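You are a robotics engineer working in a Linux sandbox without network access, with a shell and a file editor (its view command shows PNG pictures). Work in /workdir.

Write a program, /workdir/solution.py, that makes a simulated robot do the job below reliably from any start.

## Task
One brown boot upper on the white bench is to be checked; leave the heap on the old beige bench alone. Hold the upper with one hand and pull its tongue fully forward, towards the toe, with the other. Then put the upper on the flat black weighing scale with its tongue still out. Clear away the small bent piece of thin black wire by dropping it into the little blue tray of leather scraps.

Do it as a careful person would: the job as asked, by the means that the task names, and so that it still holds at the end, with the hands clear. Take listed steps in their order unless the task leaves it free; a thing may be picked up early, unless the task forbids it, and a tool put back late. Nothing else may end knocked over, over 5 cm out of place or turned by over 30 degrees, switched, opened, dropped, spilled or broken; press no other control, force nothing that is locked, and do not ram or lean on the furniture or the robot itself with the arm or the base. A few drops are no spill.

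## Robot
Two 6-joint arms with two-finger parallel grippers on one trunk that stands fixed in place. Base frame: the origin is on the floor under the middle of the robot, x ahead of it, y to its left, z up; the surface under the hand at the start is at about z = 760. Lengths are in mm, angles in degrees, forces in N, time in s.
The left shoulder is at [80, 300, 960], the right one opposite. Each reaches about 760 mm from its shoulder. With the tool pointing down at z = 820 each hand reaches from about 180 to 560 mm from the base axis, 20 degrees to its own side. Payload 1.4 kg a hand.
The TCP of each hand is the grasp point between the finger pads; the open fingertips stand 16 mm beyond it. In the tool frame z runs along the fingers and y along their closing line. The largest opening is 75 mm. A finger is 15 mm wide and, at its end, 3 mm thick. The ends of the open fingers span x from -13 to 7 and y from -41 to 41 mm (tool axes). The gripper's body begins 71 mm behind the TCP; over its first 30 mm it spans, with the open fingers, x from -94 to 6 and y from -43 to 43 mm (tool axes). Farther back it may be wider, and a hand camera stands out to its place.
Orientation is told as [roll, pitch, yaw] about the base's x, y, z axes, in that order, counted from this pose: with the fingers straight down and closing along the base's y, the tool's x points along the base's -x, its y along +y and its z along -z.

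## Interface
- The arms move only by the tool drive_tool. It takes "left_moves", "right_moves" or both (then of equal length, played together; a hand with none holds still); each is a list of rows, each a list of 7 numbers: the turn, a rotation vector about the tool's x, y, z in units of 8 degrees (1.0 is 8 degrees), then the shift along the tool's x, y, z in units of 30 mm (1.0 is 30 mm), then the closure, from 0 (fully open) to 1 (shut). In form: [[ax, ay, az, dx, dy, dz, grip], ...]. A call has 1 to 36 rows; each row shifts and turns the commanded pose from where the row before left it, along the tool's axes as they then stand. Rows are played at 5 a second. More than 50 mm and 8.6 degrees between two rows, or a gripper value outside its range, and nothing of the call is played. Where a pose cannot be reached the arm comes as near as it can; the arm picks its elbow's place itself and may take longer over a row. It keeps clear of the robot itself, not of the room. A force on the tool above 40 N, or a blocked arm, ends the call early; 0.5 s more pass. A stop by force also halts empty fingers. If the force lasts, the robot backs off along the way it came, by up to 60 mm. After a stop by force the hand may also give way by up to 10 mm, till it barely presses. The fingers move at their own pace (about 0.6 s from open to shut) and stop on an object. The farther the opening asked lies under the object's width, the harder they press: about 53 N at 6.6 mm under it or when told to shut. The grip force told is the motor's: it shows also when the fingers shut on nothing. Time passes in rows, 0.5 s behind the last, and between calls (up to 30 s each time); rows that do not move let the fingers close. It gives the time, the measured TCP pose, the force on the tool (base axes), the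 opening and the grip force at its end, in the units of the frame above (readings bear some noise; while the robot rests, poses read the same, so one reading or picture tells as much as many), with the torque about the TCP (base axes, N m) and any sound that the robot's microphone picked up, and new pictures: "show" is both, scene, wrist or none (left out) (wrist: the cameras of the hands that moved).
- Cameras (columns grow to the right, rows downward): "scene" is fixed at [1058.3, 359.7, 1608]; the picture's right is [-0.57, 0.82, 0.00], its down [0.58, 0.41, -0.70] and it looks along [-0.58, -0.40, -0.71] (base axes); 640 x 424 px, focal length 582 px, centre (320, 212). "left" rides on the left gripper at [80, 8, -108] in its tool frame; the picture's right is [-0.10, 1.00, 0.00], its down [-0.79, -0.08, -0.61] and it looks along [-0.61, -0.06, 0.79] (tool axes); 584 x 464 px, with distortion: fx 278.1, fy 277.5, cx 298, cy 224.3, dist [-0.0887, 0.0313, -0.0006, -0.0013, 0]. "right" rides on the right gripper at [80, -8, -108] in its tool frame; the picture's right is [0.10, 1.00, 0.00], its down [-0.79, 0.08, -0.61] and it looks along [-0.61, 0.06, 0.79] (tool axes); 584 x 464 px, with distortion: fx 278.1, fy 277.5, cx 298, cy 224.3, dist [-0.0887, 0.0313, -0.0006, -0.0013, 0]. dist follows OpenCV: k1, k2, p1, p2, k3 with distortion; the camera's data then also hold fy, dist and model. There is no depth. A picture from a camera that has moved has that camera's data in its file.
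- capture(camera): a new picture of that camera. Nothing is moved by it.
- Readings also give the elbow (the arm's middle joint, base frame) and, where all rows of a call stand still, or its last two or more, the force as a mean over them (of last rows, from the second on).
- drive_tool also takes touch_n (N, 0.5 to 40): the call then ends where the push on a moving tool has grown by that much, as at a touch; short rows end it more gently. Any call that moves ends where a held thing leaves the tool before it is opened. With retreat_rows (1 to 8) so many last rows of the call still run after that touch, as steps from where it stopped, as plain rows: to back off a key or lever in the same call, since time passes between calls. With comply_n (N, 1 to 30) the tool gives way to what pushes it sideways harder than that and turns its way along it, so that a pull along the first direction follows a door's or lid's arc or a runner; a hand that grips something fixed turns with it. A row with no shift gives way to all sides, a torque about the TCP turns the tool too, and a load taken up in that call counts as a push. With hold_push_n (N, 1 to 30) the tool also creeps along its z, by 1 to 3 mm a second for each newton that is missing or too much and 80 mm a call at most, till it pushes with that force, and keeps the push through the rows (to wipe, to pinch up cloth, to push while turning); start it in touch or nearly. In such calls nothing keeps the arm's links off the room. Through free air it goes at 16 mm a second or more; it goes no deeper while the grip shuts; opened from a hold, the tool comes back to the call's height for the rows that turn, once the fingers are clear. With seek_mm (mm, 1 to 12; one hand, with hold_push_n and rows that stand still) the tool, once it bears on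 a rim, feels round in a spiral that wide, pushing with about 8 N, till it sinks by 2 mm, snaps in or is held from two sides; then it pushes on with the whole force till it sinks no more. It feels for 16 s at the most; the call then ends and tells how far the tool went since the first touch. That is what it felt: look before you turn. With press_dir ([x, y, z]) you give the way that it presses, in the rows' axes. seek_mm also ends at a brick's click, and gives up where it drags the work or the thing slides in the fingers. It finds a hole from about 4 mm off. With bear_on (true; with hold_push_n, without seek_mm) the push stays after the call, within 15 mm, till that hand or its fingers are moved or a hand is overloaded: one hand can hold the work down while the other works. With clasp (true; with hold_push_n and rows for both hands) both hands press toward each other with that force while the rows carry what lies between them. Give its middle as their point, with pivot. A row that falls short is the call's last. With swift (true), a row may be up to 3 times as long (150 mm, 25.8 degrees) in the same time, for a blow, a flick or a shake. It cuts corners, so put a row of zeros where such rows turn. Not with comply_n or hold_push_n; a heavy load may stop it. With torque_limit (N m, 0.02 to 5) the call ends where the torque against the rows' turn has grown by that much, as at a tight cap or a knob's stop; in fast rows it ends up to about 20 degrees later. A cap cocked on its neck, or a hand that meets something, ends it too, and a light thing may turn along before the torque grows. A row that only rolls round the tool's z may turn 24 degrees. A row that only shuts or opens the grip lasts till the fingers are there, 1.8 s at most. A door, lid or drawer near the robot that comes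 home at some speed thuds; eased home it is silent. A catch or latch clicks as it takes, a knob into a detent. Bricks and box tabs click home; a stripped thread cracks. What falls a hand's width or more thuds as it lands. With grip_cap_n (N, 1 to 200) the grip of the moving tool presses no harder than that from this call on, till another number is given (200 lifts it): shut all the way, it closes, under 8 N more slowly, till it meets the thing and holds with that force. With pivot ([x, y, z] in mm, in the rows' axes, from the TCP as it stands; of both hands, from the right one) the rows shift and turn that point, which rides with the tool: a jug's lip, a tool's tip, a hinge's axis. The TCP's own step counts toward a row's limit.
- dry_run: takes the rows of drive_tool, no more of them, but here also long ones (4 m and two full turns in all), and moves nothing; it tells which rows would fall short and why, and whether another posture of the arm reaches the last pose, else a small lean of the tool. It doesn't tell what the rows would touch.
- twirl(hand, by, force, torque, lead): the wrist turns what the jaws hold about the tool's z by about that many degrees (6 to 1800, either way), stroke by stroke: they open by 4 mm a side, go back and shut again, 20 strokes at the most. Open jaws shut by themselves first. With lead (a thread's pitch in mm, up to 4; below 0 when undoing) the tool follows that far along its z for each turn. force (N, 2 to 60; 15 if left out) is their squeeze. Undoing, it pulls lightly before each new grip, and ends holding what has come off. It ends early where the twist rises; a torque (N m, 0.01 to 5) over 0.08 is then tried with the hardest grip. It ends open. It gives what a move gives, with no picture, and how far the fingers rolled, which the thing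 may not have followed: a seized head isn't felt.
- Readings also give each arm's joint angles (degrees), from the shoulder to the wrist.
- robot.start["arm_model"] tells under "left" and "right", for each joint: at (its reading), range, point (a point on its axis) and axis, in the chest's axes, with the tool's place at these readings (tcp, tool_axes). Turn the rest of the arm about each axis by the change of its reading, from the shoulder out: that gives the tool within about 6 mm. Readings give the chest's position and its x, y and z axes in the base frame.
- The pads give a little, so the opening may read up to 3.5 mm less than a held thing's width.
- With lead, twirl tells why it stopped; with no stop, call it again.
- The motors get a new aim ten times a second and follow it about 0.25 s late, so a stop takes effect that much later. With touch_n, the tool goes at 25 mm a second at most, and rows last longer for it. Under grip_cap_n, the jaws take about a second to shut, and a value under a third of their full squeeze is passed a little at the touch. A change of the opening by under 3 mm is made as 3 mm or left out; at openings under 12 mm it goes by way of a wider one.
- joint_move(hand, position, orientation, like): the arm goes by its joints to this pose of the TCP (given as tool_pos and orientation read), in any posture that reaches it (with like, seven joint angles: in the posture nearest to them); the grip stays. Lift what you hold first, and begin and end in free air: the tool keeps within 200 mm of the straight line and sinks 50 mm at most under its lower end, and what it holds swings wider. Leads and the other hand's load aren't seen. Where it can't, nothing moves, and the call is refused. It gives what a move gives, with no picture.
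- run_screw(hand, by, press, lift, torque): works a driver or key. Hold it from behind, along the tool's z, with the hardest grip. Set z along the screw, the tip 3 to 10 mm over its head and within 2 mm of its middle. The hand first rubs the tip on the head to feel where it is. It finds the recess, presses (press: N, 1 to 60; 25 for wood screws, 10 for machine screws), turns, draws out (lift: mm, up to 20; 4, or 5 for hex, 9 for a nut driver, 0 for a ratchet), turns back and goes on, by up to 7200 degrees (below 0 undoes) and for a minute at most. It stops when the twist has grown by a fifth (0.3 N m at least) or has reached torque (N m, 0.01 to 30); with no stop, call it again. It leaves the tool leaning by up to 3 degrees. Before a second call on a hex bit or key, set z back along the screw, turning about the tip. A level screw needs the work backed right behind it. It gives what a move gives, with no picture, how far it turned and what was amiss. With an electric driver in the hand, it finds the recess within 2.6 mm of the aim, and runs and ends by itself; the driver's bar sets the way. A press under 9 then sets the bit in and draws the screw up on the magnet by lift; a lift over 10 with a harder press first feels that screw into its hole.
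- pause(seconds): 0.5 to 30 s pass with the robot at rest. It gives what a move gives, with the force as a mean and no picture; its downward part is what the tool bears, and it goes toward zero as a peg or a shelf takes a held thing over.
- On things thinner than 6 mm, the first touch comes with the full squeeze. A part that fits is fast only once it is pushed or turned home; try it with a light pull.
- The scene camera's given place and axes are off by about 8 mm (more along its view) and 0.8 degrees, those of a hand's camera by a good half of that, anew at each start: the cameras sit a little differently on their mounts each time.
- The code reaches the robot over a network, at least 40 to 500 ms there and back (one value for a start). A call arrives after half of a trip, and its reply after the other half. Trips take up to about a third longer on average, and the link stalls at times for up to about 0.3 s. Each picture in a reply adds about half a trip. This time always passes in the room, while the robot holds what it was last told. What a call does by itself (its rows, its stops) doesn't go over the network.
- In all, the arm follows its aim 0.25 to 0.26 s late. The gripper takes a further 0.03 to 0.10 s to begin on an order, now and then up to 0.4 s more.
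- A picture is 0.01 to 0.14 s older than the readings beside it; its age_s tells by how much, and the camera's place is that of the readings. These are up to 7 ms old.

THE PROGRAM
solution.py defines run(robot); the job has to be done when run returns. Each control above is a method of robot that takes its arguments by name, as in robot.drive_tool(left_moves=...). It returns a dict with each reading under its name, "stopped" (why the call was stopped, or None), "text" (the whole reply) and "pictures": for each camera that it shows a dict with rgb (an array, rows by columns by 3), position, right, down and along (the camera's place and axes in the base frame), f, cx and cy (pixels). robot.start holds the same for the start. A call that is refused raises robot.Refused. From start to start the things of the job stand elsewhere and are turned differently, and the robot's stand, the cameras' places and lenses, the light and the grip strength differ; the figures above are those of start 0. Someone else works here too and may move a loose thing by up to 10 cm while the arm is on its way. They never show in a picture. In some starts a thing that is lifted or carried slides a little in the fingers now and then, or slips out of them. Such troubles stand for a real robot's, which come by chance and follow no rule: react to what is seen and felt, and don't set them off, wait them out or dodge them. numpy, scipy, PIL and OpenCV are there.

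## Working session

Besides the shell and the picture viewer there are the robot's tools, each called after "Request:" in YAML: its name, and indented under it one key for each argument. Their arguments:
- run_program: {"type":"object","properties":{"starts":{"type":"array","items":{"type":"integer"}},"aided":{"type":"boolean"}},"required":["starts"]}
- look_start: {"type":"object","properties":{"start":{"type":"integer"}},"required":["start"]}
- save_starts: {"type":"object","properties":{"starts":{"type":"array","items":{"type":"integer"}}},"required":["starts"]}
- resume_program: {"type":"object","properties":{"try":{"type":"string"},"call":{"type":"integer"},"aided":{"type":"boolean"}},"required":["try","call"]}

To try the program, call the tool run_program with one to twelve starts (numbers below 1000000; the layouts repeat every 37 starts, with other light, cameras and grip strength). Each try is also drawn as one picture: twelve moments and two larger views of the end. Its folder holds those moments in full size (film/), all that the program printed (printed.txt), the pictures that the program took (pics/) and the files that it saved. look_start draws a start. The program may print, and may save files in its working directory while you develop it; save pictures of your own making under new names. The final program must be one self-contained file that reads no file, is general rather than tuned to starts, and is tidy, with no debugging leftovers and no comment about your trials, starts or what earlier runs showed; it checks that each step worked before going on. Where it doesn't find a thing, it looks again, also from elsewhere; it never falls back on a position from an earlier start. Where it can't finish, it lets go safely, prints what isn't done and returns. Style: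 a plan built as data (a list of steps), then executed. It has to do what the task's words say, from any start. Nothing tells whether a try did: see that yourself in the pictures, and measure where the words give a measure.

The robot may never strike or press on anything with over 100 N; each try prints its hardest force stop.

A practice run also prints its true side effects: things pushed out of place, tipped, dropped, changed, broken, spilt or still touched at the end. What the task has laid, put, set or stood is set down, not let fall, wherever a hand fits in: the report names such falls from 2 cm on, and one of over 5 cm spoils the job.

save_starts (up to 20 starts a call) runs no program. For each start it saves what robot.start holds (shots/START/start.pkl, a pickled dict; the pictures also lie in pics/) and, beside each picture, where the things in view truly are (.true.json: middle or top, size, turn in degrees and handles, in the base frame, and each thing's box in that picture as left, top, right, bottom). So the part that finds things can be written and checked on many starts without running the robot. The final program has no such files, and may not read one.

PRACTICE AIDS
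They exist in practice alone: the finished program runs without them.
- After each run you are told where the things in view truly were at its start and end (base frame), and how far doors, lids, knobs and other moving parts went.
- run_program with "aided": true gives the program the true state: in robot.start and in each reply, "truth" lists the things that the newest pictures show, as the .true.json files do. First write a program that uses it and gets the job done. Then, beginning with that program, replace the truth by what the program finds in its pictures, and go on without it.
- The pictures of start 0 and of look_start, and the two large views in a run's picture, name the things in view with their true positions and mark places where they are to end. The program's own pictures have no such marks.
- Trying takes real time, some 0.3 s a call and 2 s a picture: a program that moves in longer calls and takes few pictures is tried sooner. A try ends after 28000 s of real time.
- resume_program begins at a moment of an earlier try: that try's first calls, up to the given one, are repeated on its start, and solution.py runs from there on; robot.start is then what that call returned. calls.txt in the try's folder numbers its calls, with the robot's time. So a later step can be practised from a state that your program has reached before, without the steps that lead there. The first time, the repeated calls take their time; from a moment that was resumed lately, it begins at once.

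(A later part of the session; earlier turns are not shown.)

```bash
cd /workdir; cat src/d_planning.py src/e_moving.py
```

```text
# ----------------------------------------------------------------------------------------------
# Choosing grips and places
# ----------------------------------------------------------------------------------------------

Grip = namedtuple("Grip", "hand tool")  # the tool's pose in the frame of what it takes
Obstacle = namedtuple("Obstacle", "points height risk")  # the risk of the upper passing over it
Move = namedtuple("Move", "grip path cost")  # the path is the poses of the upper

WALL_LEAN = rot("x", 6)
# The left side wall from behind: this leaves the tongue free and reaches the scale.
HOLDS = [Grip("left", pose(WALL_LEAN @ aim(5, tilt), [-72, 32.5, 115])) for tilt in (58, 62, 54)]
# Either side wall with either hand, only to turn the upper.
TURNS = [Grip(hand, flip @ pose(WALL_LEAN @ aim(5, tilt, roll), [x, y, 115]) @ flip)
         for hand in SIDE for flip in (np.eye(4), MIRROR)
         for tilt, roll, x, y in ((25, 0, -72, 32), (38, 0, -72, 32), (50, 0, -72, 32),
                                  (62, 0, -72, 32), (0, 180, -72, 32), (-18, 180, -72, 31),
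                                  (-31, 180, -79, 29))]
# The tongue from its right edge.
PULLS = [Grip("right", pose(aim(75, tilt), [-8, -15, 152])) for tilt in (70, 62, 78)]
# Shut fingertips on the root of the tongue: drawn back, they catch in the upper's throat.
THROAT = planar(55, 0, 0, 0)
HOOKS = [Grip(hand, backed(pose(aim(heading, tilt), [40, 0, 70]), 16))
         for tilt in (48, 55) for heading in (180, 160, 200, 140, 220) for hand in SIDE]
# Where the upper may be stood on the bench.
SPOTS = planar(*grid(np.arange(400, 661, 20), np.arange(-160, 161, 20), np.arange(-180, 180, 10)))
# How far a carry may stray from the straight way, in x, y and yaw.
DETOURS = box((0, -40, 40, 80, 120), (0, -120, -80, -40, 30), (0, -50, -25, 25))
PARKED = {hand: pose(aim(0, 10), [280, 340 * side, 1010]) for hand, side in SIDE.items()}
# Where the right hand looks from; the left hand looks from the mirrored poses.
LOOKOUTS = [pose(aim(heading, tilt), place_) for heading, tilt, place_ in (
    (10, 25, [320, -170, 1030]), (30, 10, [400, -20, 1040]), (0, 35, [500, -230, 1020]))]

FINGERTIP, PINCH_POINT = np.array([4.0, 0.0, 17.0]), np.array([-3.0, 0.0, 3.0])
HAND_BULK = np.r_[PALM, CAMERA_BODY, box((-60, 6), (-30, 30), (-40,))]
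STAND_OFF, TRAVEL_HEIGHT, LIFT = 75.0, BENCH + 215, 30.0
TURN_ON_SCALE = -20.0  # keeps the heel off the tare button and the toe off the counter


def hover(hand, tool):
    """Where a hand waits before it goes in to this pose: above the upper, looking down at it."""
    tool = backed(tool, 110)
    fingers, position = tool[..., :3, 2], tool[..., :3, 3]
    too_level = np.maximum(np.degrees(np.arccos(np.clip(-fingers[..., 2:], -1, 1))) - 52, 0)
    dip = spin(too_level * unit(np.cross(fingers, [0, 0, -1])))
    return comfortable(hand, pose(dip @ tool[..., :3, :3],
                                  np.maximum(position, [-np.inf, -np.inf, TRAVEL_HEIGHT])))


def strain(margin):
    """The cost of a joint margin."""
    return np.where(margin < 2, np.inf, (np.maximum(15 - margin, 0) / 8)**2)


def grip_cost(grip, boot):
    tool = boot @ grip.tool
    on_the_way = ease(grip.hand, backed(tool, STAND_OFF), hover(grip.hand, tool))
    return strain(np.minimum(ease(grip.hand, tool, raised(tool, LIFT)), on_the_way + 4))


def spot_grip_cost(grip, known={}):
    if id(grip) not in known:
        known[id(grip)] = grip_cost(grip, SPOTS)
    return known[id(grip)]


def pull_cost(grip, boot):
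    swing = [boot @ hinge(angle) @ grip.tool for angle in (0, 40, TONGUE_TRAVEL + 6)]
    on_the_way = ease(grip.hand, hover(grip.hand, swing[0]), hover(grip.hand, swing[-1]))
    return strain(np.minimum(ease(grip.hand, *swing), on_the_way + 4))


def cheapest(options, cost):
    """The option that costs least, the earlier ones preferred; None if none will do."""
    costs = [cost(option) + 0.1 * rank for rank, option in enumerate(options)]
    return options[np.argmin(costs)] if np.isfinite(costs).any() else None


def clearance(points, boots):
    """The distance from the nearest of some points on the bench to each footprint of the upper."""
    if not len(points):
        return np.full(boots.shape[:-2], np.inf)
    spine = place(boots, box(np.linspace(-92, 90, 7), (0,), (0,)))[..., :2]
    return cKDTree(points[:, :2]).query(spine)[0].min(-1) - 57


def crowding(boots, obstacles, clutter):
    """The cost of the upper standing so, near the other things or on anything else."""
    room = clearance(np.concatenate([o.points for o in obstacles]), boots)
    cost = np.where(room < 10, np.inf, (np.maximum(50 - room, 0) / 15)**2)
    return cost + 4 * ramp(clearance(clutter, boots), 25, -15)


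def working_cost(boots):
    """The cost of pulling the tongue of an upper that stands so."""
    return np.min([pull_cost(grip, boots) for grip in PULLS], axis=0)


def carry_path(grip, start, end, obstacles, detours):
    """The upper's poses as it is carried low to its end pose, round things or else over them."""
    share, turn = np.linspace(0, 1, 17), wrap(yaw_of(end) - yaw_of(start))
    swings = np.array([turn, turn - 360 * np.sign(turn)])[:, None, None]
    bulges = detours[:, None] * np.sin(np.pi * share)[:, None]
    first, last = start @ grip.tool, end @ grip.tool
    tools = pose(rot("z", share * swings + bulges[..., 2]) @ first[:3, :3],
                 first[:3, 3] + share[:, None] * (last - first)[:3, 3] + bulges * [1, 1, 0])
    boots = tools.reshape(-1, len(share), 4, 4) @ inv(grip.tool)
    floor, costs = 0, (np.tile(norm(detours), 2) + np.repeat(abs(swings), len(detours))) / 80
    for obstacle in obstacles:
        room = clearance(obstacle.points, boots)
        over = room < np.clip(room[0, [0, -1]].min() - 3, 5, 20)
        floor, costs = np.maximum(floor, obstacle.height * over), costs + obstacle.risk * over.sum(1)
    boots[..., 2, 3] = BENCH + LIFT + ndimage.maximum_filter1d(floor, 3)
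    margins = ease(grip.hand, boots[:, 2:] @ grip.tool)
    costs += (np.maximum(10 - margins, 0)**2).mean(1) / 8 + 100 * (margins < 1).any(1)
    return np.r_[boots[np.argmin(costs), 1:], [end]]


def best_move(grips, grip_costs, boot, spot_costs, obstacles):
    """The cheapest way to carry the upper to one of SPOTS, or None."""
    way = norm(SPOTS[:, :2, 3] - boot[:2, 3]) / 200 + abs(wrap(yaw_of(SPOTS) - yaw_of(boot))) / 120
    costs = np.array([cost + spot_grip_cost(grip) + spot_costs + way
                      for grip, cost in zip(grips, grip_costs)])
    for g, s in zip(*np.unravel_index(np.argsort(costs, axis=None)[:300], costs.shape)):
        if np.isfinite(costs[g, s]):
            path = carry_path(grips[g], boot, SPOTS[s], obstacles, DETOURS[:1])
            if ease(grips[g].hand, path[2:] @ grips[g].tool).min() > 1:
                return Move(grips[g], path, costs[g, s])
    return None


def turning_costs(obstacles, clutter):
    """What is left to do if the upper is turned onto each of SPOTS, for the left hand to hold."""
    standing = crowding(SPOTS, obstacles, clutter)
    once = standing + spot_grip_cost(HOLDS[0]) + np.minimum(working_cost(SPOTS), 2)
    again = np.min([cost + (cost + once).min() for cost in map(spot_grip_cost, TURNS)], axis=0)
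    return np.minimum(once, standing + 5 + again)


def best_turn(grips, boot, spot_costs, obstacles):
    costs = [grip_cost(grip, boot) for grip in grips]
    return best_move(grips, costs, boot, spot_costs, obstacles) if np.isfinite(costs).any() else None


def tow_paths(boot):
    """The upper's poses along straight pulls at its throat, as it swings in behind the hand."""
    askew, length = grid(np.arange(-40, 41, 10), np.arange(40, 421, 20))
    way = np.linspace(0, 1, 9) * length[:, None]
    lag = 2 * np.arctan(np.tan(np.radians(askew[:, None]) / 2) * np.exp(-way / 175))
    pulls = boot @ THROAT @ planar(0, 0, askew[:, None], 0)
    return pulls @ planar(way, 0, -np.degrees(lag), 0) @ inv(THROAT)


def best_tow(hooks, boot, spot_costs, obstacles, clutter):
    """The cheapest way to draw the upper to where a hand can turn it, or None."""
    paths = tow_paths(boot)
    paths = paths[paths[:, -1, 0, 3] > SPOTS[:, 0, 3].min() - 10]
    if not (hooks and len(paths)):
        return None
    short = paths[:, -1] @ planar(-15, 0, 0, 0)
    hook_costs = np.array([grip_cost(hook, boot) + strain(ease(hook.hand, paths @ hook.tool).min(1))
                           + 0.02 * rank for rank, hook in enumerate(hooks)])
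    costs = (hook_costs.min(0) + np.minimum(crowding(paths[:, 2:], obstacles, clutter).max(1), 30)
             + norm(paths[:, -1, :2, 3] - boot[:2, 3]) / 200)
    grasping = np.min([grip_cost(grip, short) for grip in TURNS], axis=0)
    moves = []
    for k in np.argsort(costs + grasping)[:12]:
        turn = np.isfinite(costs[k]) and best_turn(TURNS, short[k], spot_costs, obstacles)
        if turn:
            moves.append(Move(hooks[np.argmin(hook_costs[:, k])], paths[k], 2 + costs[k] + turn.cost))
    return min(moves, key=lambda move: move.cost, default=None)


def scrape(tools, obstacles):
    """The cost of the hand's bulk coming close to the bench or to things on it."""
    bulk = place(tools, HAND_BULK)
    room = bulk[..., 2] - BENCH
    for obstacle in obstacles:
        beside = cKDTree(obstacle.points[:, :2]).query(bulk[..., :2])[0] - 10
        room = np.minimum(room, np.maximum(beside, bulk[..., 2] - BENCH - obstacle.height))
    return (np.maximum(25 - room.min(-1), 0) / 8)**2


def pinch_at(rotation, point):
    """The tool's pose with its pinch point over a point and its fingertip at that point's height."""
    offset = rotation @ PINCH_POINT
    offset[..., 2] = (rotation @ FINGERTIP)[..., 2]
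    return pose(rotation, point - offset)


def best_wire_grip(wire, middle, obstacles, bias):
    """The right hand's grip across the middle of the wire, or None."""
    heading, tilt, roll = grid(np.arange(-90, 121, 10), np.arange(0, 51, 10), np.arange(-90, 91, 10))
    tools = pinch_at(aim(heading, tilt, roll), place(wire, middle[None])[0])
    closing = tools[:, :3, 1] @ wire[:3, :3]
    askew = np.degrees(np.arcsin(abs(closing @ unit(np.array([1, 0.15, 0])))))
    slope = np.degrees(np.arcsin(abs(closing[:, 2])))
    costs = (strain(ease("right", biased(tools, -bias), hover("right", tools)))
             + scrape(tools, obstacles) + (askew / 12)**2 + (slope / 10)**2 + ((tilt - 15) / 25)**2)
    return Grip("right", inv(wire) @ tools[np.argmin(costs)]) if np.isfinite(costs.min()) else None


def heading_to(point):
    out = point - arm_base("right")
    return np.degrees(np.arctan2(out[1], out[0]))


def tray_lookout(tray):
    """Where the right hand has the tray in the middle of its picture."""
    tilt, distance = grid(np.arange(35, 61, 5), np.arange(120, 251, 20))
    turns = aim(heading_to(tray[:3, 3]), tilt)
    tools = pose(turns, tray[:3, 3] + [0, 0, TRAY_HEIGHT + 15] - distance[:, None] * turns[..., 2])
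    return tools[np.argmin(strain(ease("right", tools)) + distance / 50 + tilt / 100)]


def best_drop(tray, obstacles, bias):
    """The right tool's pose in the tray's frame to let the wire go low over it, or None."""
    heading = heading_to(tray[:3, 3])
    tilt, short, height = grid(np.arange(30, 86, 5), np.arange(0, 31, 6), np.arange(42, 110, 6))
    points = tray[:3, 3] + vector(-short, 0, height) @ rot("z", heading).T
    tools = pinch_at(aim(heading, tilt), points)
    costs = (strain(ease("right", biased(tools, -bias)) + 5) + scrape(tools, obstacles)
             + (short / 12)**2 + (height / 40)**2 + tilt / 100)
    return Grip("right", inv(tray) @ tools[np.argmin(costs)]) if np.isfinite(costs.min()) else None
# ----------------------------------------------------------------------------------------------
# Moving
# ----------------------------------------------------------------------------------------------

ROWS_A_CALL, ROW_SHIFT, ROW_TURN = 36, 30.0, 8.0
FULL_SQUEEZE = 200


class Setback(Exception):
    """Something went otherwise than planned: the job lets go, looks again and goes on."""


@contextmanager
def tolerating(activity):
    try:
        yield
    except Setback as trouble:
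        print(f"Setback in {activity}: {trouble}.")


def apart(a, b):
    """One measure of how far two poses differ, a degree counting as 1.5 mm."""
    distance, angle = gap(a, b)
    return max(distance, 1.5 * angle)


class Arms:
    """Both arms. Their poses are the readings, corrected by the bias that their cameras show."""

    def __init__(self, robot):
        self.robot, self.readings = robot, robot.start
        self.bias = {hand: np.zeros(6) for hand in SIDE}
        self.closure = {hand: 0.0 for hand in SIDE}

    def tool(self, hand):
        return biased(read_tool(self.readings, hand), self.bias[hand])

    def as_read(self, hand, tool):
        return biased(tool, -self.bias[hand])

    def width(self, hand):
        return self.readings[hand + "_width"]

    def call(self, control, **arguments):
        try:
            self.readings = control(**arguments)
        except self.robot.Refused as refusal:
            raise Setback(f"a move was refused ({refusal})") from refusal
        if self.readings["stopped"]:
            raise Setback(f"a move was stopped ({self.readings['stopped']})")

    def play(self, hand, rows, **options):
        """Play rows of six numbers, with the fingers as they were last set."""
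        rows = [[*map(float, row), self.closure[hand]] for row in rows]
        for first in range(0, len(rows), ROWS_A_CALL):
            moves = {hand + "_moves": rows[first:first + ROWS_A_CALL]}
            self.call(self.robot.drive_tool, **moves, **options)

    def follow(self, hand, tools, pace):
        """Lead a hand through some poses, at so many mm a row."""
        poses = [read_tool(self.readings, hand)]
        for tool in self.as_read(hand, np.array(tools)):
            distance, angle = gap(poses[-1], tool)
            poses.extend(between(poses[-1], tool, 1 + int(max(distance, 5 * angle) / pace)))
        steps = inv(poses[:-1]) @ np.array(poses[1:])
        self.play(hand, np.c_[turn_of(steps[:, :3, :3]) / ROW_TURN, steps[:, :3, 3] / ROW_SHIFT])

    def settle(self, hand, goal, pace=15, within=3):
        """Go straight to a pose, and make up for what the soft joints leave undone."""
        for attempt in range(5):
            self.follow(hand, [goal], pace)
            miss = apart(self.tool(hand), goal)
            if miss < within or (attempt > 0 and miss > 25):
                break
        if miss > within + 10:
            raise Setback(f"the {hand} hand did not get to its place")

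    def travel(self, hand, goal):
        """Go by the joints, in a low arch, from one high pose to another."""
        ends = self.as_read(hand, np.array([self.tool(hand), goal]))
        ends[1] = comfortable(hand, ends[1])
        if apart(*ends) < 15:
            return
        first, last = joints_for(hand, ends)[0]
        share = np.linspace(0, 1, 9)[1:]
        arch = min(40, gap(*ends)[0] / 5) * np.sin(np.pi * share)
        path = raised(tool_at(hand, first + share[:, None] * (last - first)), arch)
        path = biased(comfortable(hand, path), self.bias[hand])
        self.follow(hand, path, 35)
        self.settle(hand, path[-1], within=8)

    def set_width(self, hand, width, squeeze=FULL_SQUEEZE):
        self.closure[hand] = 1 - width / FULL_OPENING
        self.play(hand, np.zeros((3, 6)), grip_cap_n=squeeze)

    def touch_down(self, hand):
        """Sink till the hand, or what it holds, bears lightly on what is below."""
        down = -self.tool(hand)[2, :3]
        for _ in range(4):
            height = self.tool(hand)[2, 3]
            self.play(hand, np.zeros((8, 6)), hold_push_n=3, press_dir=down.tolist())
            if height - self.tool(hand)[2, 3] < 12:
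                return
        raise Setback(f"the {hand} hand felt nothing below it")

    def withdraw(self, hand):
        """Back out along the fingers, then rise above everything."""
        for _ in range(2):
            tool = self.tool(hand)
            if tool[2, 3] < TRAVEL_HEIGHT - 25:
                halfway = comfortable(hand, backed(tool, STAND_OFF), slack=0)
                self.follow(hand, [halfway, hover(hand, tool)], 15)

    def park(self, hand):
        self.withdraw(hand)
        try:
            self.travel(hand, PARKED[hand])
        except Setback:
            self.follow(hand, [raised(self.tool(hand), 50)], 15)
            joints = np.insert(joints_for(hand, PARKED[hand])[0], 2, 0)
            angles = Rotation.from_matrix(PARKED[hand][:3, :3] @ FINGERS_DOWN).as_euler("xyz", True)
            self.call(self.robot.joint_move, hand=hand, position=PARKED[hand][:3, 3].tolist(),
                      orientation=angles.tolist(), like=joints.tolist())
```

```bash
cd /workdir; cat src/f_world.py src/g_job.py
```

```text
# ----------------------------------------------------------------------------------------------
# Keeping track of the things
# ----------------------------------------------------------------------------------------------

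CAMERAS = ("scene", "left", "right")
SURE = {"boot": 0.42, "scale": 0.55, "tray": 0.4, "wire": 0.78}  # the quality that is believed
Footprint = namedtuple("Footprint", "thing x y height risk")
FOOTPRINTS = (Footprint("scale", (-110, 110), (-85, 85), SCALE_HEIGHT, 0),
              Footprint("scale", (-94, -78), (-63, -47), SCALE_HEIGHT, 2),  # its tare button
              Footprint("tray", (-45, 45), (-60, 60), TRAY_HEIGHT, 2),
              Footprint("wire", (-30, 30), (-18, 18), 27, 1))
# The doubt about a thing's x, y, yaw and tongue, and about a hand's height and lean as it looks.
UNKNOWN, NEARBY = (1e3, 1e3, 1e4, 8), (60, 60, 15, 8)
HELD, SWUNG = (20, 20, 7, 8), (15, 15, 6, 30)
BIAS_DOUBT = {"boot": (15, 3), "scale": (10, 2), "tray": (15, 2), "wire": (12, 2)}
FIXED = 0.01


class World:
    """What the cameras have shown. Places are told as the hand that looked last would go to them."""

    def __init__(self, robot, arms):
        self.robot, self.arms = robot, arms
        self.sights, self.seen_by = {}, {}
        self.scene_bias = np.zeros(6)
        self.clutter = np.zeros((0, 2))
        self.chance = np.random.default_rng(0)
        first = {name: View(robot.start["pictures"][name], name, robot.start) for name in CAMERAS}
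        self.whites = {name: view.white for name, view in first.items()}
        self.votes = {hand: [first[hand].finger_votes()] for hand in SIDE}

    def knows(self, *names):
        return all(name in self.sights for name in names)

    def level(self, name):
        """The height of what a thing stands on."""
        if name == "boot" and self.knows("boot", "scale"):
            offset = self.sights["boot"].guess[:2] - self.sights["scale"].guess[:2]
            return BENCH + SCALE_HEIGHT * (abs(offset) < [110, 85]).all()
        return BENCH

    def frame(self, name):
        if name == "tongue":
            return self.frame("boot") @ hinge(self.tongue_angle())
        x, y, yaw = self.sights[name].guess[:3]
        return planar(x, y, wrap(2 * yaw) / 2 if name == "scale" else yaw, self.level(name))

    def tongue_angle(self):
        return self.sights["boot"].guess[3]

    def obstacles(self, but=None):
        return [Obstacle(place(self.frame(name), box(np.linspace(*x, 18), np.linspace(*y, 16), (0,))),
                         height, risk)
                for name, x, y, height, risk in FOOTPRINTS if name in self.sights and name != but]

    def boot_cloud(self):
        body, tongue = (mesh.quads[::7, 0] for mesh in SHAPES["boot"][0].meshes)
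        return np.r_[place(self.frame("boot"), body), place(self.frame("tongue"), tongue),
                     place(self.frame("boot"), body * [1.05, 1.1, 0])]

    def view(self, camera):
        """A new picture. Those of an open hand also show how its camera sits."""
        picture, mount_error = self.robot.capture(camera=camera)["pictures"][camera], (0, 0, 0)
        if camera in SIDE:
            odds = 100 * np.mean(self.votes[camera], 0) - norm(MOUNT_ERRORS / [3.3, 3.5, 5])**2 / 2
            mount_error = MOUNT_ERRORS[np.argmax(odds)]
        view = View(picture, camera, self.arms.readings, self.whites[camera], mount_error)
        if camera in SIDE and self.arms.width(camera) > 25:
            self.votes[camera].append(view.finger_votes())
        return view

    def fit(self, name, view, level, prior, doubt):
        """The sight of a thing, or None. One that agrees with the prior needs less proof."""
        anywhere, sights = doubt[0] == UNKNOWN[0], []

        def proof(sight):
            change = sight.guess - prior
            agrees = norm(change[:2]) < 35 and abs(wrap(change[2])) < 12
            return sight.quality / SURE[name] / (1 if anywhere else 0.7 if agrees else 1.2)

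        for _ in range(2):
            sights += search(view, name, level, prior, np.array(doubt), anywhere, self.chance)
            best = max(sights, key=proof)
            if not 0.1 < best.quality < SURE[name] + 0.1:
                break
        return best if proof(best) > 1 else None

    def spot(self, name, view, doubt):
        """Look for a thing in a view, and note it and the camera's bias if it shows."""
        if view.name in SIDE:
            bias, (height, lean) = self.arms.bias[view.name], BIAS_DOUBT[name]
        else:
            bias, height, lean = self.scene_bias, 10 if name == "boot" and not self.sights else FIXED, FIXED
        if name == "scale" and self.knows("boot"):
            view = view.without(self.boot_cloud() - bias[:3])
        known = self.sights[name].guess[:4] if self.knows(name) else (600, 0, 0, 0)
        sight = self.fit(name, view, self.level(name), np.r_[known, bias],
                         (*doubt, FIXED, FIXED, height, lean, lean, FIXED))
        if sight:
            self.sights[name], self.seen_by[name], bias[:] = sight, view.name, sight.guess[4:]
        return sight is not None

    def look(self, name, camera, doubt=NEARBY):
        return self.spot(name, self.view(camera), doubt)

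    def refresh(self):
        """Look again at the things round the upper, except one that it covers."""
        view = self.view("scene")
        for name in ("scale", "tray", "wire"):
            if self.knows(name) and clearance(self.frame(name)[None, :3, 3], self.frame("boot")) > 90:
                self.spot(name, view, NEARBY)

    def held_upper(self, tool, grip):
        """The pose of the upper in a hand: the hand tells its height, the scene camera the rest."""
        view, guess, boot = self.view("scene"), self.sights["boot"].guess, tool @ inv(grip)
        view.pivot, level = tool[:3, 3] - self.scene_bias[:3], tool[2, 3] - grip[2, 3]
        prior = np.r_[boot[:2, 3], yaw_of(boot), guess[3], self.scene_bias]
        sight = self.fit("boot", view, level, prior, (20, 20, 8, 1, FIXED, FIXED, FIXED, 5, 5, FIXED))
        if sight:
            boot = (view.camera(self.scene_bias) @ inv(view.camera(sight.guess[4:]))
                    @ planar(*sight.guess[:3], level))
        guess[:3] = *boot[:2, 3], yaw_of(boot)
        return boot

    def align_scene(self):
        """Shift what the scene camera tells so that it shows the upper where a hand has it."""
        known = self.sights["boot"].guess[:4]
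        sight = self.fit("boot", self.view("scene"), self.level("boot"),
                         np.r_[known, self.scene_bias], (*NEARBY, *[FIXED] * 6))
        if sight and norm(known[:2] - sight.guess[:2]) < 80:
            offset = known[:2] - sight.guess[:2]
            self.scene_bias[:2] += offset
            for name, camera in self.seen_by.items():
                if camera == "scene" and name != "boot":
                    self.sights[name].guess[:2] += offset

    def scan(self, names, cameras):
        """Look for things all over the pictures of some cameras; return those not found."""
        for camera in cameras:
            if names:
                view = self.view(camera)
                names = [name for name in names if not self.spot(name, view, UNKNOWN)]
        return names

    def find(self, names):
        """Find things, if need be from more places, and park the hands; return those not found."""
        names = self.scan(names, CAMERAS)
        for hand in ("right", "left"):
            self.arms.park(hand)
        for hand, flip in (("right", np.eye(4)), ("left", MIRROR)):
            for lookout in LOOKOUTS:
                if names:
                    self.arms.travel(hand, flip @ lookout @ flip)
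                    names = self.scan(names, (hand, "scene"))
            self.arms.park(hand)
        for name in names:
            self.sights.pop(name, None), self.seen_by.pop(name, None)
        return names

    def note_clutter(self):
        """Note where the scene camera shows things that are no part of the job."""
        view = self.view("scene").without(self.boot_cloud() - self.scene_bias[:3])
        for points, height, _ in self.obstacles():
            view = view.without(np.r_[points, points + [0, 0, height]] - self.scene_bias[:3])
        spots = view.clutter() + self.scene_bias[:2]
        self.clutter = spots[[clearance(spot[None], self.frame("boot")) > 25 for spot in spots]]


# ----------------------------------------------------------------------------------------------
# The job
# ----------------------------------------------------------------------------------------------

# How far the fingers open for a thing, how hard they squeeze it, and how wide they then stand.
Pinch = namedtuple("Pinch", "opening squeeze least most")
PINCHES = {"boot": Pinch(40, FULL_SQUEEZE, 3, 16), "tongue": Pinch(60, 20, 6, 34),
           "wire": Pinch(50, FULL_SQUEEZE, -1, 12)}
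TONGUE_OUT = 68.0
SOLE = box((-130, 130), (-40, 40), (0,))
TOW_LEAD, TOW_PRESS = 35.0, 30.0
PAN_CENTRE = 18.0  # ahead of the middle of the scale


class Job:
    def __init__(self, robot):
        self.arms = Arms(robot)
        self.world = World(robot, self.arms)
        self.held = self.held_width = None  # the grip on the upper, and its width at first
        self.failed = []  # grips that were tried in vain, each with where the upper stood
        self.fetches = 0
        self.wire_in_hand = self.wire_cleared = False
        self.wire_source = None  # the tool's pose where it took the wire

    # Aiming and gripping

    def aim_at(self, part, grip):
        """The hand's goal, from a new look with its own camera."""
        name, doubt = ("boot", HELD) if part == "tongue" else (part, NEARBY)
        if not self.world.look(name, grip.hand, doubt):
            raise Setback(f"the {grip.hand} hand does not see the {part} where it was")
        return self.world.frame(part) @ grip.tool

    def hover_over(self, part, grip, opening):
        self.arms.travel(grip.hand, hover(grip.hand, self.world.frame(part) @ grip.tool))
        self.arms.set_width(grip.hand, opening)
        self.aim_at(part, grip)
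        if part == "boot":
            self.world.align_scene()

    def close_in(self, part, grip, distances, margin=0):
        """Bring a hand nearer and nearer to its grip, aiming anew each time; return its goal."""
        goal = self.world.frame(part) @ grip.tool
        for distance in distances:
            for _ in range(3):
                if ease(grip.hand, self.arms.as_read(grip.hand, goal)) < margin:
                    raise Setback(f"the {part} is out of reach")
                self.arms.settle(grip.hand, backed(goal, distance), within=3 + distance / 25)
                before, goal = goal, self.aim_at(part, grip)
                if apart(before, goal) > 25 + distance / 4:
                    raise Setback(f"the {part} is no longer where it was")
                if apart(before, goal) < 5 + distance / 8:
                    break
        return goal

    def shut_on(self, part, hand):
        self.arms.set_width(hand, 0, PINCHES[part].squeeze)
        if not self.is_pinching(part, hand):
            raise Setback(f"the {hand} hand missed the {part}")

    def is_pinching(self, part, hand):
        return PINCHES[part].least < self.arms.width(hand) < PINCHES[part].most

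    # Handling the upper

    def usable(self, grips):
        boot = self.world.frame("boot")
        return [grip for grip in grips
                if not any(grip is tried and apart(boot, at) < 40 for tried, at in self.failed)]

    def best_hold(self):
        return cheapest(self.usable(HOLDS), lambda grip: grip_cost(grip, self.world.frame("boot")))

    def take_upper(self, grip):
        self.failed.append((grip, self.world.frame("boot")))
        self.hover_over("boot", grip, PINCHES["boot"].opening)
        self.close_in("boot", grip, (STAND_OFF, 0))
        self.shut_on("boot", grip.hand)
        self.held, self.held_width, self.failed = grip, self.arms.width(grip.hand), []
        self.check_hold()

    def check_hold(self):
        """See how the upper sits in the fingers, and return its pose."""
        hand = self.held.hand
        if not self.is_pinching("boot", hand):
            raise Setback("the upper slipped out")
        boot = self.world.held_upper(self.arms.tool(hand), self.held.tool)
        self.held = Grip(hand, inv(boot) @ self.arms.tool(hand))
        return boot

    def carry_upper(self, end):
        """Lift the held upper a little, carry it under the scene camera's eye and set it down."""
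        hand, start = self.held.hand, self.world.frame("boot")
        self.held = Grip(hand, inv(start) @ self.arms.tool(hand))
        obstacles = self.world.obstacles() + [Obstacle(self.world.clutter, 0, 1)]
        path = carry_path(self.held, start, end, obstacles, DETOURS)
        for leg in [[raised(start, LIFT)], *np.split(path[:-1], 4)]:
            self.arms.follow(hand, leg @ self.held.tool, 15)
            for _ in range(2):
                sag = leg[-1][2, 3] - place(self.check_hold(), SOLE)[:, 2].min()
                over_bare_bench = leg[-1][2, 3] < BENCH + LIFT + 1
                if over_bare_bench and abs(self.arms.width(hand) - self.held_width) > 1.3:
                    raise Setback("the upper slides in the fingers")
                if sag < 12:
                    break
                self.arms.follow(hand, [leg[-1] @ self.held.tool], 15)
        self.arms.settle(hand, raised(end, 15) @ self.held.tool, pace=10, within=5)
        self.arms.touch_down(hand)
        self.check_hold()

    def let_go(self):
        """Open the hand that holds the upper, and take it away."""
        hand, self.held = self.held.hand, None
        self.arms.set_width(hand, PINCHES["boot"].opening)
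        self.arms.park(hand)

    def tow_upper(self, hook, path):
        """Rest shut fingertips in the upper's throat and slide it over the bench."""
        self.failed.append((hook, self.world.frame("boot")))
        self.hover_over("boot", hook, 0)
        goal = self.close_in("boot", hook, (STAND_OFF, 20))
        boot = self.world.frame("boot")
        if apart(boot, path[0]) > 40:
            raise Setback("the upper is no longer where it was")
        self.arms.settle(hook.hand, raised(goal, 5))
        self.arms.touch_down(hook.hand)
        # The soft arm has to be led below and ahead of the throat, and eased back at the end.
        path = shifted(path, (boot - path[0])[:3, 3])
        pulling = path @ shifted(hook.tool, [15 + TOW_LEAD, 0, -10 - TOW_PRESS])
        pulling[0] = boot @ shifted(hook.tool, [20, 0, -10 - TOW_PRESS])
        away = path[-1] @ shifted(hook.tool, np.array([[12, 0, -10], [10, 0, 40]]))
        self.arms.follow(hook.hand, [*pulling, *away], 10)
        self.arms.park(hook.hand)

    def place_on_scale(self):
        """The pose that the upper is to have."""
        return self.world.frame("scale") @ planar(PAN_CENTRE, 0, TURN_ON_SCALE, SCALE_HEIGHT)

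    # The steps, each with its check

    def survey(self):
        self.world.find(["boot", "scale", "tray", "wire"])
        if self.world.knows("boot"):
            self.world.refresh()
            self.world.note_clutter()

    def upper_and_scale_found(self):
        return self.world.knows("boot", "scale")

    def fetch_upper(self):
        boot, clutter, obstacles = self.world.frame("boot"), self.world.clutter, self.world.obstacles()
        spot_costs = turning_costs(obstacles, clutter)
        turn = best_turn(self.usable(TURNS), boot, spot_costs, obstacles)
        tow = best_tow(self.usable(HOOKS), boot, spot_costs, obstacles, clutter)
        self.fetches += 1
        if tow and not (turn and turn.cost < tow.cost):
            self.tow_upper(tow.grip, tow.path)
        elif turn:
            self.take_upper(turn.grip)
            self.carry_upper(turn.path[-1])
            self.let_go()
        if self.world.find(["boot"]):
            raise Setback("the upper is not to be seen")

    def upper_in_reach(self):
        """A strained hold will do only where fetching has not led to a better one."""
        hold = self.best_hold()
        return bool(hold) and grip_cost(hold, self.world.frame("boot")) < 1.2 + self.fetches

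    def hold_upper(self):
        self.take_upper(self.best_hold())

    def upper_held(self):
        return self.held is not None and self.is_pinching("boot", "left")

    def present_tongue(self):
        obstacles = self.world.obstacles()
        costs = crowding(SPOTS, obstacles, self.world.clutter) + working_cost(SPOTS)
        move = best_move(HOLDS[:1], [0], self.world.frame("boot"), costs, obstacles)
        if move is None:
            raise Setback("there is no place to work on the upper")
        self.carry_upper(move.path[-1])

    def tongue_in_reach(self):
        return self.tongue_out() or working_cost(self.world.frame("boot")) < 1.5

    def pull_tongue(self):
        grip = cheapest(PULLS, lambda grip: pull_cost(grip, self.world.frame("boot")))
        if grip is None:
            raise Setback("the tongue is out of reach")
        self.hover_over("tongue", grip, PINCHES["tongue"].opening)
        self.close_in("tongue", grip, (STAND_OFF, 0))
        self.shut_on("tongue", "right")
        pinch = inv(self.world.frame("tongue")) @ self.arms.tool("right")
        angles = np.linspace(self.world.tongue_angle(), TONGUE_TRAVEL + 7, 13)[1:]
        for leg in np.split(self.world.frame("boot") @ hinge(angles) @ pinch, [5, 9, 11]):
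            self.arms.follow("right", leg, 12)
        # The hand stops pressing before it leaves, upwards over the tongue's curled edge.
        pulled = self.arms.tool("right")
        self.arms.set_width("right", 55)
        self.arms.settle("right", raised(pulled, 3), within=6)
        self.arms.follow("right", [raised(backed(pulled, way), 15) for way in (45, STAND_OFF)], 15)
        self.world.sights["boot"].guess[3] = TONGUE_OUT - 3
        seen = self.world.look("boot", "right", SWUNG)
        self.arms.park("right")
        if not seen:
            self.world.look("boot", "scene", SWUNG)
        self.check_hold()

    def tongue_out(self):
        return self.world.tongue_angle() > TONGUE_OUT

    def weigh_upper(self):
        self.world.refresh()
        self.carry_upper(self.place_on_scale())

    def upper_on_scale(self):
        distance, angle = gap(self.world.frame("boot"), self.place_on_scale())
        return distance < (20 if self.held else 35) and angle < 15

    def release_upper(self):
        self.let_go()
        self.world.look("boot", "scene")

    def upper_done(self):
        return (self.upper_and_scale_found() and self.held is None and self.upper_on_scale()
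                and self.tongue_out())

    def find_wire(self):
        self.world.find(["tray", "wire"])

    def wire_and_tray_found(self):
        return self.world.knows("tray", "wire")

    def pick_wire(self):
        middle = self.world.sights["wire"].thing.points[19] * [1, 1, 0]
        grip = best_wire_grip(self.world.frame("wire"), middle, self.world.obstacles(but="wire"),
                              self.arms.bias["right"])
        if grip is None:
            raise Setback("the wire is out of reach")
        self.hover_over("wire", grip, PINCHES["wire"].opening)
        self.arms.settle("right", raised(self.close_in("wire", grip, (STAND_OFF + 15, 35)), 14))
        self.arms.touch_down("right")
        self.shut_on("wire", "right")
        self.wire_source = self.arms.tool("right")
        self.arms.settle("right", raised(self.wire_source, 100), within=10)
        self.check_wire()

    def check_wire(self):
        self.wire_in_hand = self.world.view("right").shows_held_wire()
        if not self.wire_in_hand:
            raise Setback("the wire is not in the fingers")

    def wire_held(self):
        return self.wire_in_hand

    def drop_wire(self):
        self.world.look("tray", "scene")
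        lookout = tray_lookout(self.world.frame("tray"))
        self.arms.travel("right", lookout)
        if not self.world.look("tray", "right"):
            raise Setback("the right hand does not see the tray where it was")
        drop = best_drop(self.world.frame("tray"), self.world.obstacles(but="wire"),
                         self.arms.bias["right"])
        if drop is None:
            raise Setback("the tray is out of reach")
        goal = self.close_in("tray", drop, (70, 25), margin=-7)
        self.arms.settle("right", goal, within=5)
        self.check_wire()
        self.arms.set_width("right", 35)
        self.wire_in_hand = False
        self.arms.follow("right", [backed(raised(goal, 15), 50), lookout], 15)
        self.arms.set_width("right", 0)
        self.wire_in_hand = self.arms.width("right") > 1  # it hung on a finger
        if not self.wire_in_hand:
            self.arms.park("right")
            self.wire_cleared = bool(self.world.scan(["wire"], ("scene", "right")))

    def wire_done(self):
        return self.wire_cleared

    def recover(self):
        """Set down the upper if it is held, take the hands away and look at everything anew."""
        for hand in ("right", "left"):
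            with tolerating(f"taking the {hand} hand away"):
                if self.held and self.held.hand == hand:
                    if self.is_pinching("boot", hand):
                        with tolerating("setting the upper down"):
                            self.arms.touch_down(hand)
                    self.let_go()
                elif 0 < self.arms.width(hand) < 35 and not self.wire_in_hand:
                    self.arms.set_width(hand, 45)
                self.arms.park(hand)
        with tolerating("looking round"):
            self.world.find(["boot", "tray"] + ["wire"] * (not self.wire_in_hand))

    def finish(self):
        """If the wire could not be dropped into the tray, lay it down where it was."""
        if self.wire_in_hand:
            with tolerating("laying the wire down"):
                self.arms.travel("right", hover("right", self.wire_source))
                self.arms.settle("right", raised(self.wire_source, 14))
                self.arms.touch_down("right")
            self.wire_in_hand = False
            with tolerating("letting the wire go"):
                self.arms.set_width("right", 35)
                self.arms.park("right")


Step = namedtuple("Step", "title action check")
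PLAN = [
    [Step("find the upper and the scale", Job.survey, Job.upper_and_scale_found),
     Step("bring the upper within the left hand's reach", Job.fetch_upper, Job.upper_in_reach),
     Step("hold the upper", Job.hold_upper, Job.upper_held),
     Step("stand it where the right hand reaches the tongue", Job.present_tongue,
          Job.tongue_in_reach),
     Step("pull the tongue fully forward", Job.pull_tongue, Job.tongue_out),
     Step("put the upper on the scale", Job.weigh_upper, Job.upper_on_scale),
     Step("leave it there with its tongue out", Job.release_upper, Job.upper_done)],
    [Step("find the wire and the tray", Job.find_wire, Job.wire_and_tray_found),
     Step("pick up the wire", Job.pick_wire, Job.wire_held),
     Step("drop the wire into the tray", Job.drop_wire, Job.wire_done)],
]
REPEATS, SETBACKS = 4, 12


def carry_out(job, steps):
    """Take each step till its check holds, starting over after a setback. Return those not done."""
    for _ in range(SETBACKS):
        try:
            for number, step in enumerate(steps):
                for _ in range(REPEATS):
                    if steps[-1].check(job) or step.check(job):
                        break
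                    step.action(job)
                if not (steps[-1].check(job) or step.check(job)):
                    raise Setback("the check fails")
            return []
        except Setback as trouble:
            print(f"Setback in '{step.title}': {trouble}.")
            job.recover()
    return steps[number:]


def run(robot):
    job = Job(robot)
    undone = [step.title for steps in PLAN for step in carry_out(job, steps)]
    job.finish()
    print("Not done: " + "; ".join(undone) + "." if undone else "All steps are done and checked.")
```

```bash
cd /workdir; cat dev/z_debug.py; cat dev/ed.py dev/sm.py dev/lib.py; ls runs | tail -30; ls runs/024_start116 runs/024_start116/pics | head -80
```

```text
# ---- development logging ----
import time as _time, json as _json, pickle as _pickle, traceback as _tb
np.set_printoptions(precision=0, suppress=True, linewidth=200)
_L = open("log.txt", "w"); _N = [0, 0]; _T = {}; _R = [None]; _FITS = []
def _log(*a):
    print(*a, file=_L, flush=True)
def _r(v, k=0):
    return "[" + " ".join(f"{x:.{k}f}" for x in np.ravel(v)) + "]"
class _Spy:
    def __init__(s, robot):
        s.r = robot; s.start = robot.start; s.Refused = robot.Refused; s.note(robot.start)
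    def note(s, r):
        for t in r.get("truth") or []:
            if t.get("centre", [0, 0])[1] > -480: _T[t["name"]] = t
    def capture(s, camera):
        r = s.r.capture(camera=camera); s.note(r); _N[0] += 1; _N[1] += 1; return r
    def __getattr__(s, name):
        def call(**kw):
            r = getattr(s.r, name)(**kw); _N[0] += 1
            hs = [h for h in SIDE if h + "_moves" in kw or kw.get("hand") == h]
            opt = {k: v for k, v in kw.items() if not k.endswith("_moves") and k != "press_dir"}
            _log(f"   c{_N[0]} t{r['time']:.0f} n{len(kw.get(hs[0]+'_moves', []))}", *[f"{h[0]}{_r(r[h+'_tool_pos'])}{_r(r[h+'_orientation'])} F{_r(r[h+'_wrist_force'])} w{r[h+'_width']:.1f} m{ease(h, read_tool(r, h)):.0f}" for h in hs], opt or "", r["stopped"] or "", r.get("sound") or "")
            return r
        return call
def _truth(name):
    if name == "boot" and "boot upper" in _T:
        b = _T["boot upper"]; return f"T{_r([*b['centre'][:2], b['yaw'], _T.get('boot tongue', {}).get('now', -1)])} z{b['foot_top_z'][0]-760:.0f} tilt{b['tilt']}"
    k = {"scale": "kitchen scale", "tray": "scrap tray", "wire": "bent wire tie"}.get(name)
    return f"T{_r([*_T[k]['centre'], _T[k]['yaw']])}" if k in _T else ""
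def _draw(view, s, level, text):
    im = (255 * np.clip(view.rgb / 1.15, 0, 1)**.75).astype(np.uint8).copy()
    if s.thing is not None:
        if hasattr(s.thing, "points"): P = s.thing.track(view, s.guess[None], level)[0][::2]; col = (255, 0, 0)
        else: P = s.thing.edges(view, s.thing.parts(view, s.guess, level))[0]; col = (0, 255, 0)
        for p in P.round().astype(int): cv2.circle(im, tuple(p.tolist()), 0, col, -1)
    cv2.putText(im, text, (4, 16), 0, .55, (255, 0, 255), 2); return im
_fit = World.fit; _search = search; _last = []
def search(*a):
    s = _search(*a); _last.extend(s); return s
def _fit2(self, name, view, lv, prior, doubt):
    t0 = _time.time(); _last.clear(); got = _fit(self, name, view, lv, prior, doubt); k = len(_FITS); s = got or max(_last, key=lambda s: s.quality)
    _FITS.append(dict(name=name, cam=view.name, pic=_N[1], prior=prior.copy(), doubt=doubt, level=lv, guess=s.guess.copy(), q=s.quality, frame=view.frame, given=view.given, pivot=view.pivot, white=view.white, ok=got is not None,
                      readings={a: b for a, b in self.arms.readings.items() if a not in ("pictures", "arm_model", "truth")}, truth=dict(_T)))
    _log(f"  f{k} {name}/{view.name} q{s.quality:.2f}{'' if got else ' NO'} {_r(s.guess[:4])} b{_r(s.guess[6:9], 1)}", f"h{lv-760-(s.guess[6]-prior[6]):.0f}" if view.name == "scene" and doubt[7] > 1 else "", _truth(name), _r((inv(view.given) @ view.frame)[:3, 3]) if view.name in SIDE and len(self.votes[view.name]) < 3 else "")
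    cv2.imwrite(f"fit_{k:03d}.jpg", _draw(view, s, lv, f"f{k} {name} {s.quality:.2f}")[..., ::-1])
    return got
World.fit = _fit2
_sw = View.shows_held_wire
def _sw2(self):
    r = _sw(self); _log("  wire in hand", r, "pic", _N[1], _truth("wire")); return r
View.shows_held_wire = _sw2
def _wrap(cls, name):
    f = getattr(cls, name)
    def g(self, *a, **k):
        _log(f"{name}", *[(_r([x[0, 3], x[1, 3], yaw_of(x)]) if getattr(x, "shape", 0) == (4, 4) else _r([x[-1, 0, 3], x[-1, 1, 3], yaw_of(x[-1]), x[:, 2, 3].max() - 760]) if getattr(x, "ndim", 0) == 3 else f"{x.hand} {_r(x.tool[:3,3])} z{_r(x.tool[:3,2],2)}" if isinstance(x, Grip) else x if isinstance(x, str) else _r(x) if getattr(x, "shape", 0) == (3,) else "") for x in a])
        try: return f(self, *a, **k)
        except Setback as e:
            if not getattr(e, "told", 0): _log("!! Setback", e); e.told = 1
            raise
    setattr(cls, name, g); return g
for _n in ("take_upper", "carry_upper", "let_go", "tow_upper", "recover", "shut_on"): _wrap(Job, _n)
PLAN = [[s._replace(action=_wrap(Job, s.action.__name__)) for s in steps] for steps in PLAN]
_run = run
def run(robot):
    try: _run(_Spy(robot))
    except Exception: _log(_tb.format_exc()); raise
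    finally: _pickle.dump(_FITS, open("fits.pkl", "wb"))
def edit(p, *pairs):
    p='/workdir/'+p; s=open(p).read()
    for a,b in pairs:
        assert s.count(a)==1,(p,a,s.count(a))
        s=s.replace(a,b)
    open(p,'w').write(s)
def cut(p,a,b,new):
    p='/workdir/'+p; s=open(p).read(); i=s.index(a); j=s.index(b,i) if b else len(s); open(p,'w').write(s[:i]+new+s[j:])
# sm.py RUN : one summary per start from the debug logs
import sys,glob,re,json,os
for d in sorted(glob.glob(f'/workdir/runs/{sys.argv[1]}_*'),key=lambda d:int(d.split('start')[1])):
    L=open(d+'/log.txt').read().split('\n')
    steps=[l.split()[0] for l in L if re.match(r'(tow_upper|take_upper|present_tongue|pull_tongue|weigh_upper|pick_wire|drop_wire|recover)',l)]
    t=[l for l in L if l.startswith('   c')]
    print(os.path.basename(d),t[-1].split()[1],' '.join(s.split('_')[0] for s in steps),'|',open(d+'/printed.txt').read().strip().replace('\n',' ')[:600])
    for l in t:
        if re.search(r'stopped|thud|click|crack|left the',l): print('     ',l[:220])
import sys,json,pickle,time,glob,os
def use(parts='abc'):
    g={}
    for f in sorted(glob.glob('/workdir/src/[%s]_*.py'%parts)): exec(compile(open(f).read(),f,'exec'),g)
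    return g
import numpy as np, cv2
np.set_printoptions(precision=1,suppress=True,linewidth=170)
def load(s): return pickle.load(open(f'/workdir/shots/{s}/start.pkl','rb'))
NAMES={'boot upper':'boot','kitchen scale':'scale','scrap tray':'tray','bent wire tie':'wire'}
def truths(ts):
    d={}
    for t in ts:
        if t['name']=='boot upper' and t['centre'][1]<-450: continue
        if t['name'] in NAMES: d[NAMES[t['name']]]=np.array([*t['centre'][:2],t['yaw']+(90 if t['name']=='kitchen scale' else 0)])
        if t['name']=='kitchen scale pan': d['scale']=np.array([t['top'][0]-18,t['top'][1],0.])
        if t['name']=='boot tongue' and t['centre'][1]>-450: d['ang']=t['now']
    return d
def start_truth(s):
    d={}
    for c in ('scene','left','right'): d.update(truths(json.load(open(f'/workdir/shots/{s}/pics/000_{c}.true.json'))['things']))
    return d
STARTS=list(range(37))+list(range(1000,1020))
def sheet(ims,cols,path='/workdir/viz/a.png'):
    h=max(i.shape[0] for i in ims); w=max(i.shape[1] for i in ims); rows=-(-len(ims)//cols)
    S=np.zeros((h*rows,w*cols,3),np.uint8)
    for k,i in enumerate(ims): S[h*(k//cols):h*(k//cols)+i.shape[0],w*(k%cols):w*(k%cols)+i.shape[1]]=i
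    cv2.imwrite(path,S[...,::-1])
def draw(view,sights,level=760.,text='',mask=True):
    im=(255*np.clip(view.rgb/1.15,0,1)**.75).astype(np.uint8).copy()
    if mask: im[view.free<.5]=(im[view.free<.5]*.7+[60,0,0]).astype(np.uint8)
    for s in sights:
        if s is None or s.thing is None: continue
        if hasattr(s.thing,'points'): P=s.thing.track(view,s.guess[None],level)[0][::2]; col=(255,0,0)
        else: P=s.thing.edges(view,s.thing.parts(view,s.guess,level))[0]; col=(0,255,0)
        for p in P.round().astype(int): cv2.circle(im,tuple(p.tolist()),0,col,-1)
    cv2.putText(im,text,(4,16),0,.55,(255,0,255),2); return im
def replay(G,run,k):
    "the view of fit k of a debug run"
    d=glob.glob(f'/workdir/runs/{run}*')[0]; f=pickle.load(open(d+'/fits.pkl','rb'))[k]
    p=sorted(glob.glob(d+'/pics/*.png')); p=[x for x in p if not os.path.basename(x).startswith('000')][f['pic']-1]
    pic=json.load(open(p[:-4]+'.json')); pic['rgb']=cv2.imread(p)[...,::-1]
    return G['View'](pic,f['cam'],f['readings'],f.get('white'),(np.linalg.inv(f['given'])@f['frame'])[:3,3]),f
019_start29
019_start3
020_start29
020_start3
020_start33
020_start4
021_start33
021_start4
022_start12
022_start3
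022_start33
022_start34
023_start112
023_start113
023_start115
023_start123
023_start128
023_start129
023_start131
023_start134
024_start111
024_start114
024_start116
024_start117
024_start118
024_start119
024_start122
024_start124
024_start135
024_start142
runs/024_start116:
calls.txt
film
film.png
fit_000.jpg
fit_001.jpg
fit_002.jpg
fit_003.jpg
fit_004.jpg
fit_005.jpg
fit_006.jpg
fit_007.jpg
fit_008.jpg
fit_009.jpg
fit_010.jpg
fit_011.jpg
fit_012.jpg
fit_013.jpg
fit_014.jpg
fit_015.jpg
fit_016.jpg
fit_017.jpg
fit_018.jpg
fit_019.jpg
fit_020.jpg
fit_021.jpg
fit_022.jpg
fit_023.jpg
fit_024.jpg
fit_025.jpg
fit_026.jpg
fit_027.jpg
fit_028.jpg
fit_029.jpg
fit_030.jpg
fit_031.jpg
fit_032.jpg
fit_033.jpg
fit_034.jpg
fit_035.jpg
fit_036.jpg
fit_037.jpg
fit_038.jpg
fit_039.jpg
fit_040.jpg
fit_041.jpg
fit_042.jpg
fit_043.jpg
fit_044.jpg
fit_045.jpg
fit_046.jpg
fit_047.jpg
fit_048.jpg
fit_049.jpg
fits.pkl
log.txt
pics
printed.txt
solution.py

runs/024_start116/pics:
000_left.json
000_left.png
000_right.json
000_right.png
000_scene.json
000_scene.png
001_scene.json
001_scene.png
008_scene.json
008_scene.png
009_scene.json
009_scene.png
014_left.json
014_left.png
015_scene.json
015_scene.png
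017_left.json
017_left.png
021_left.json
```

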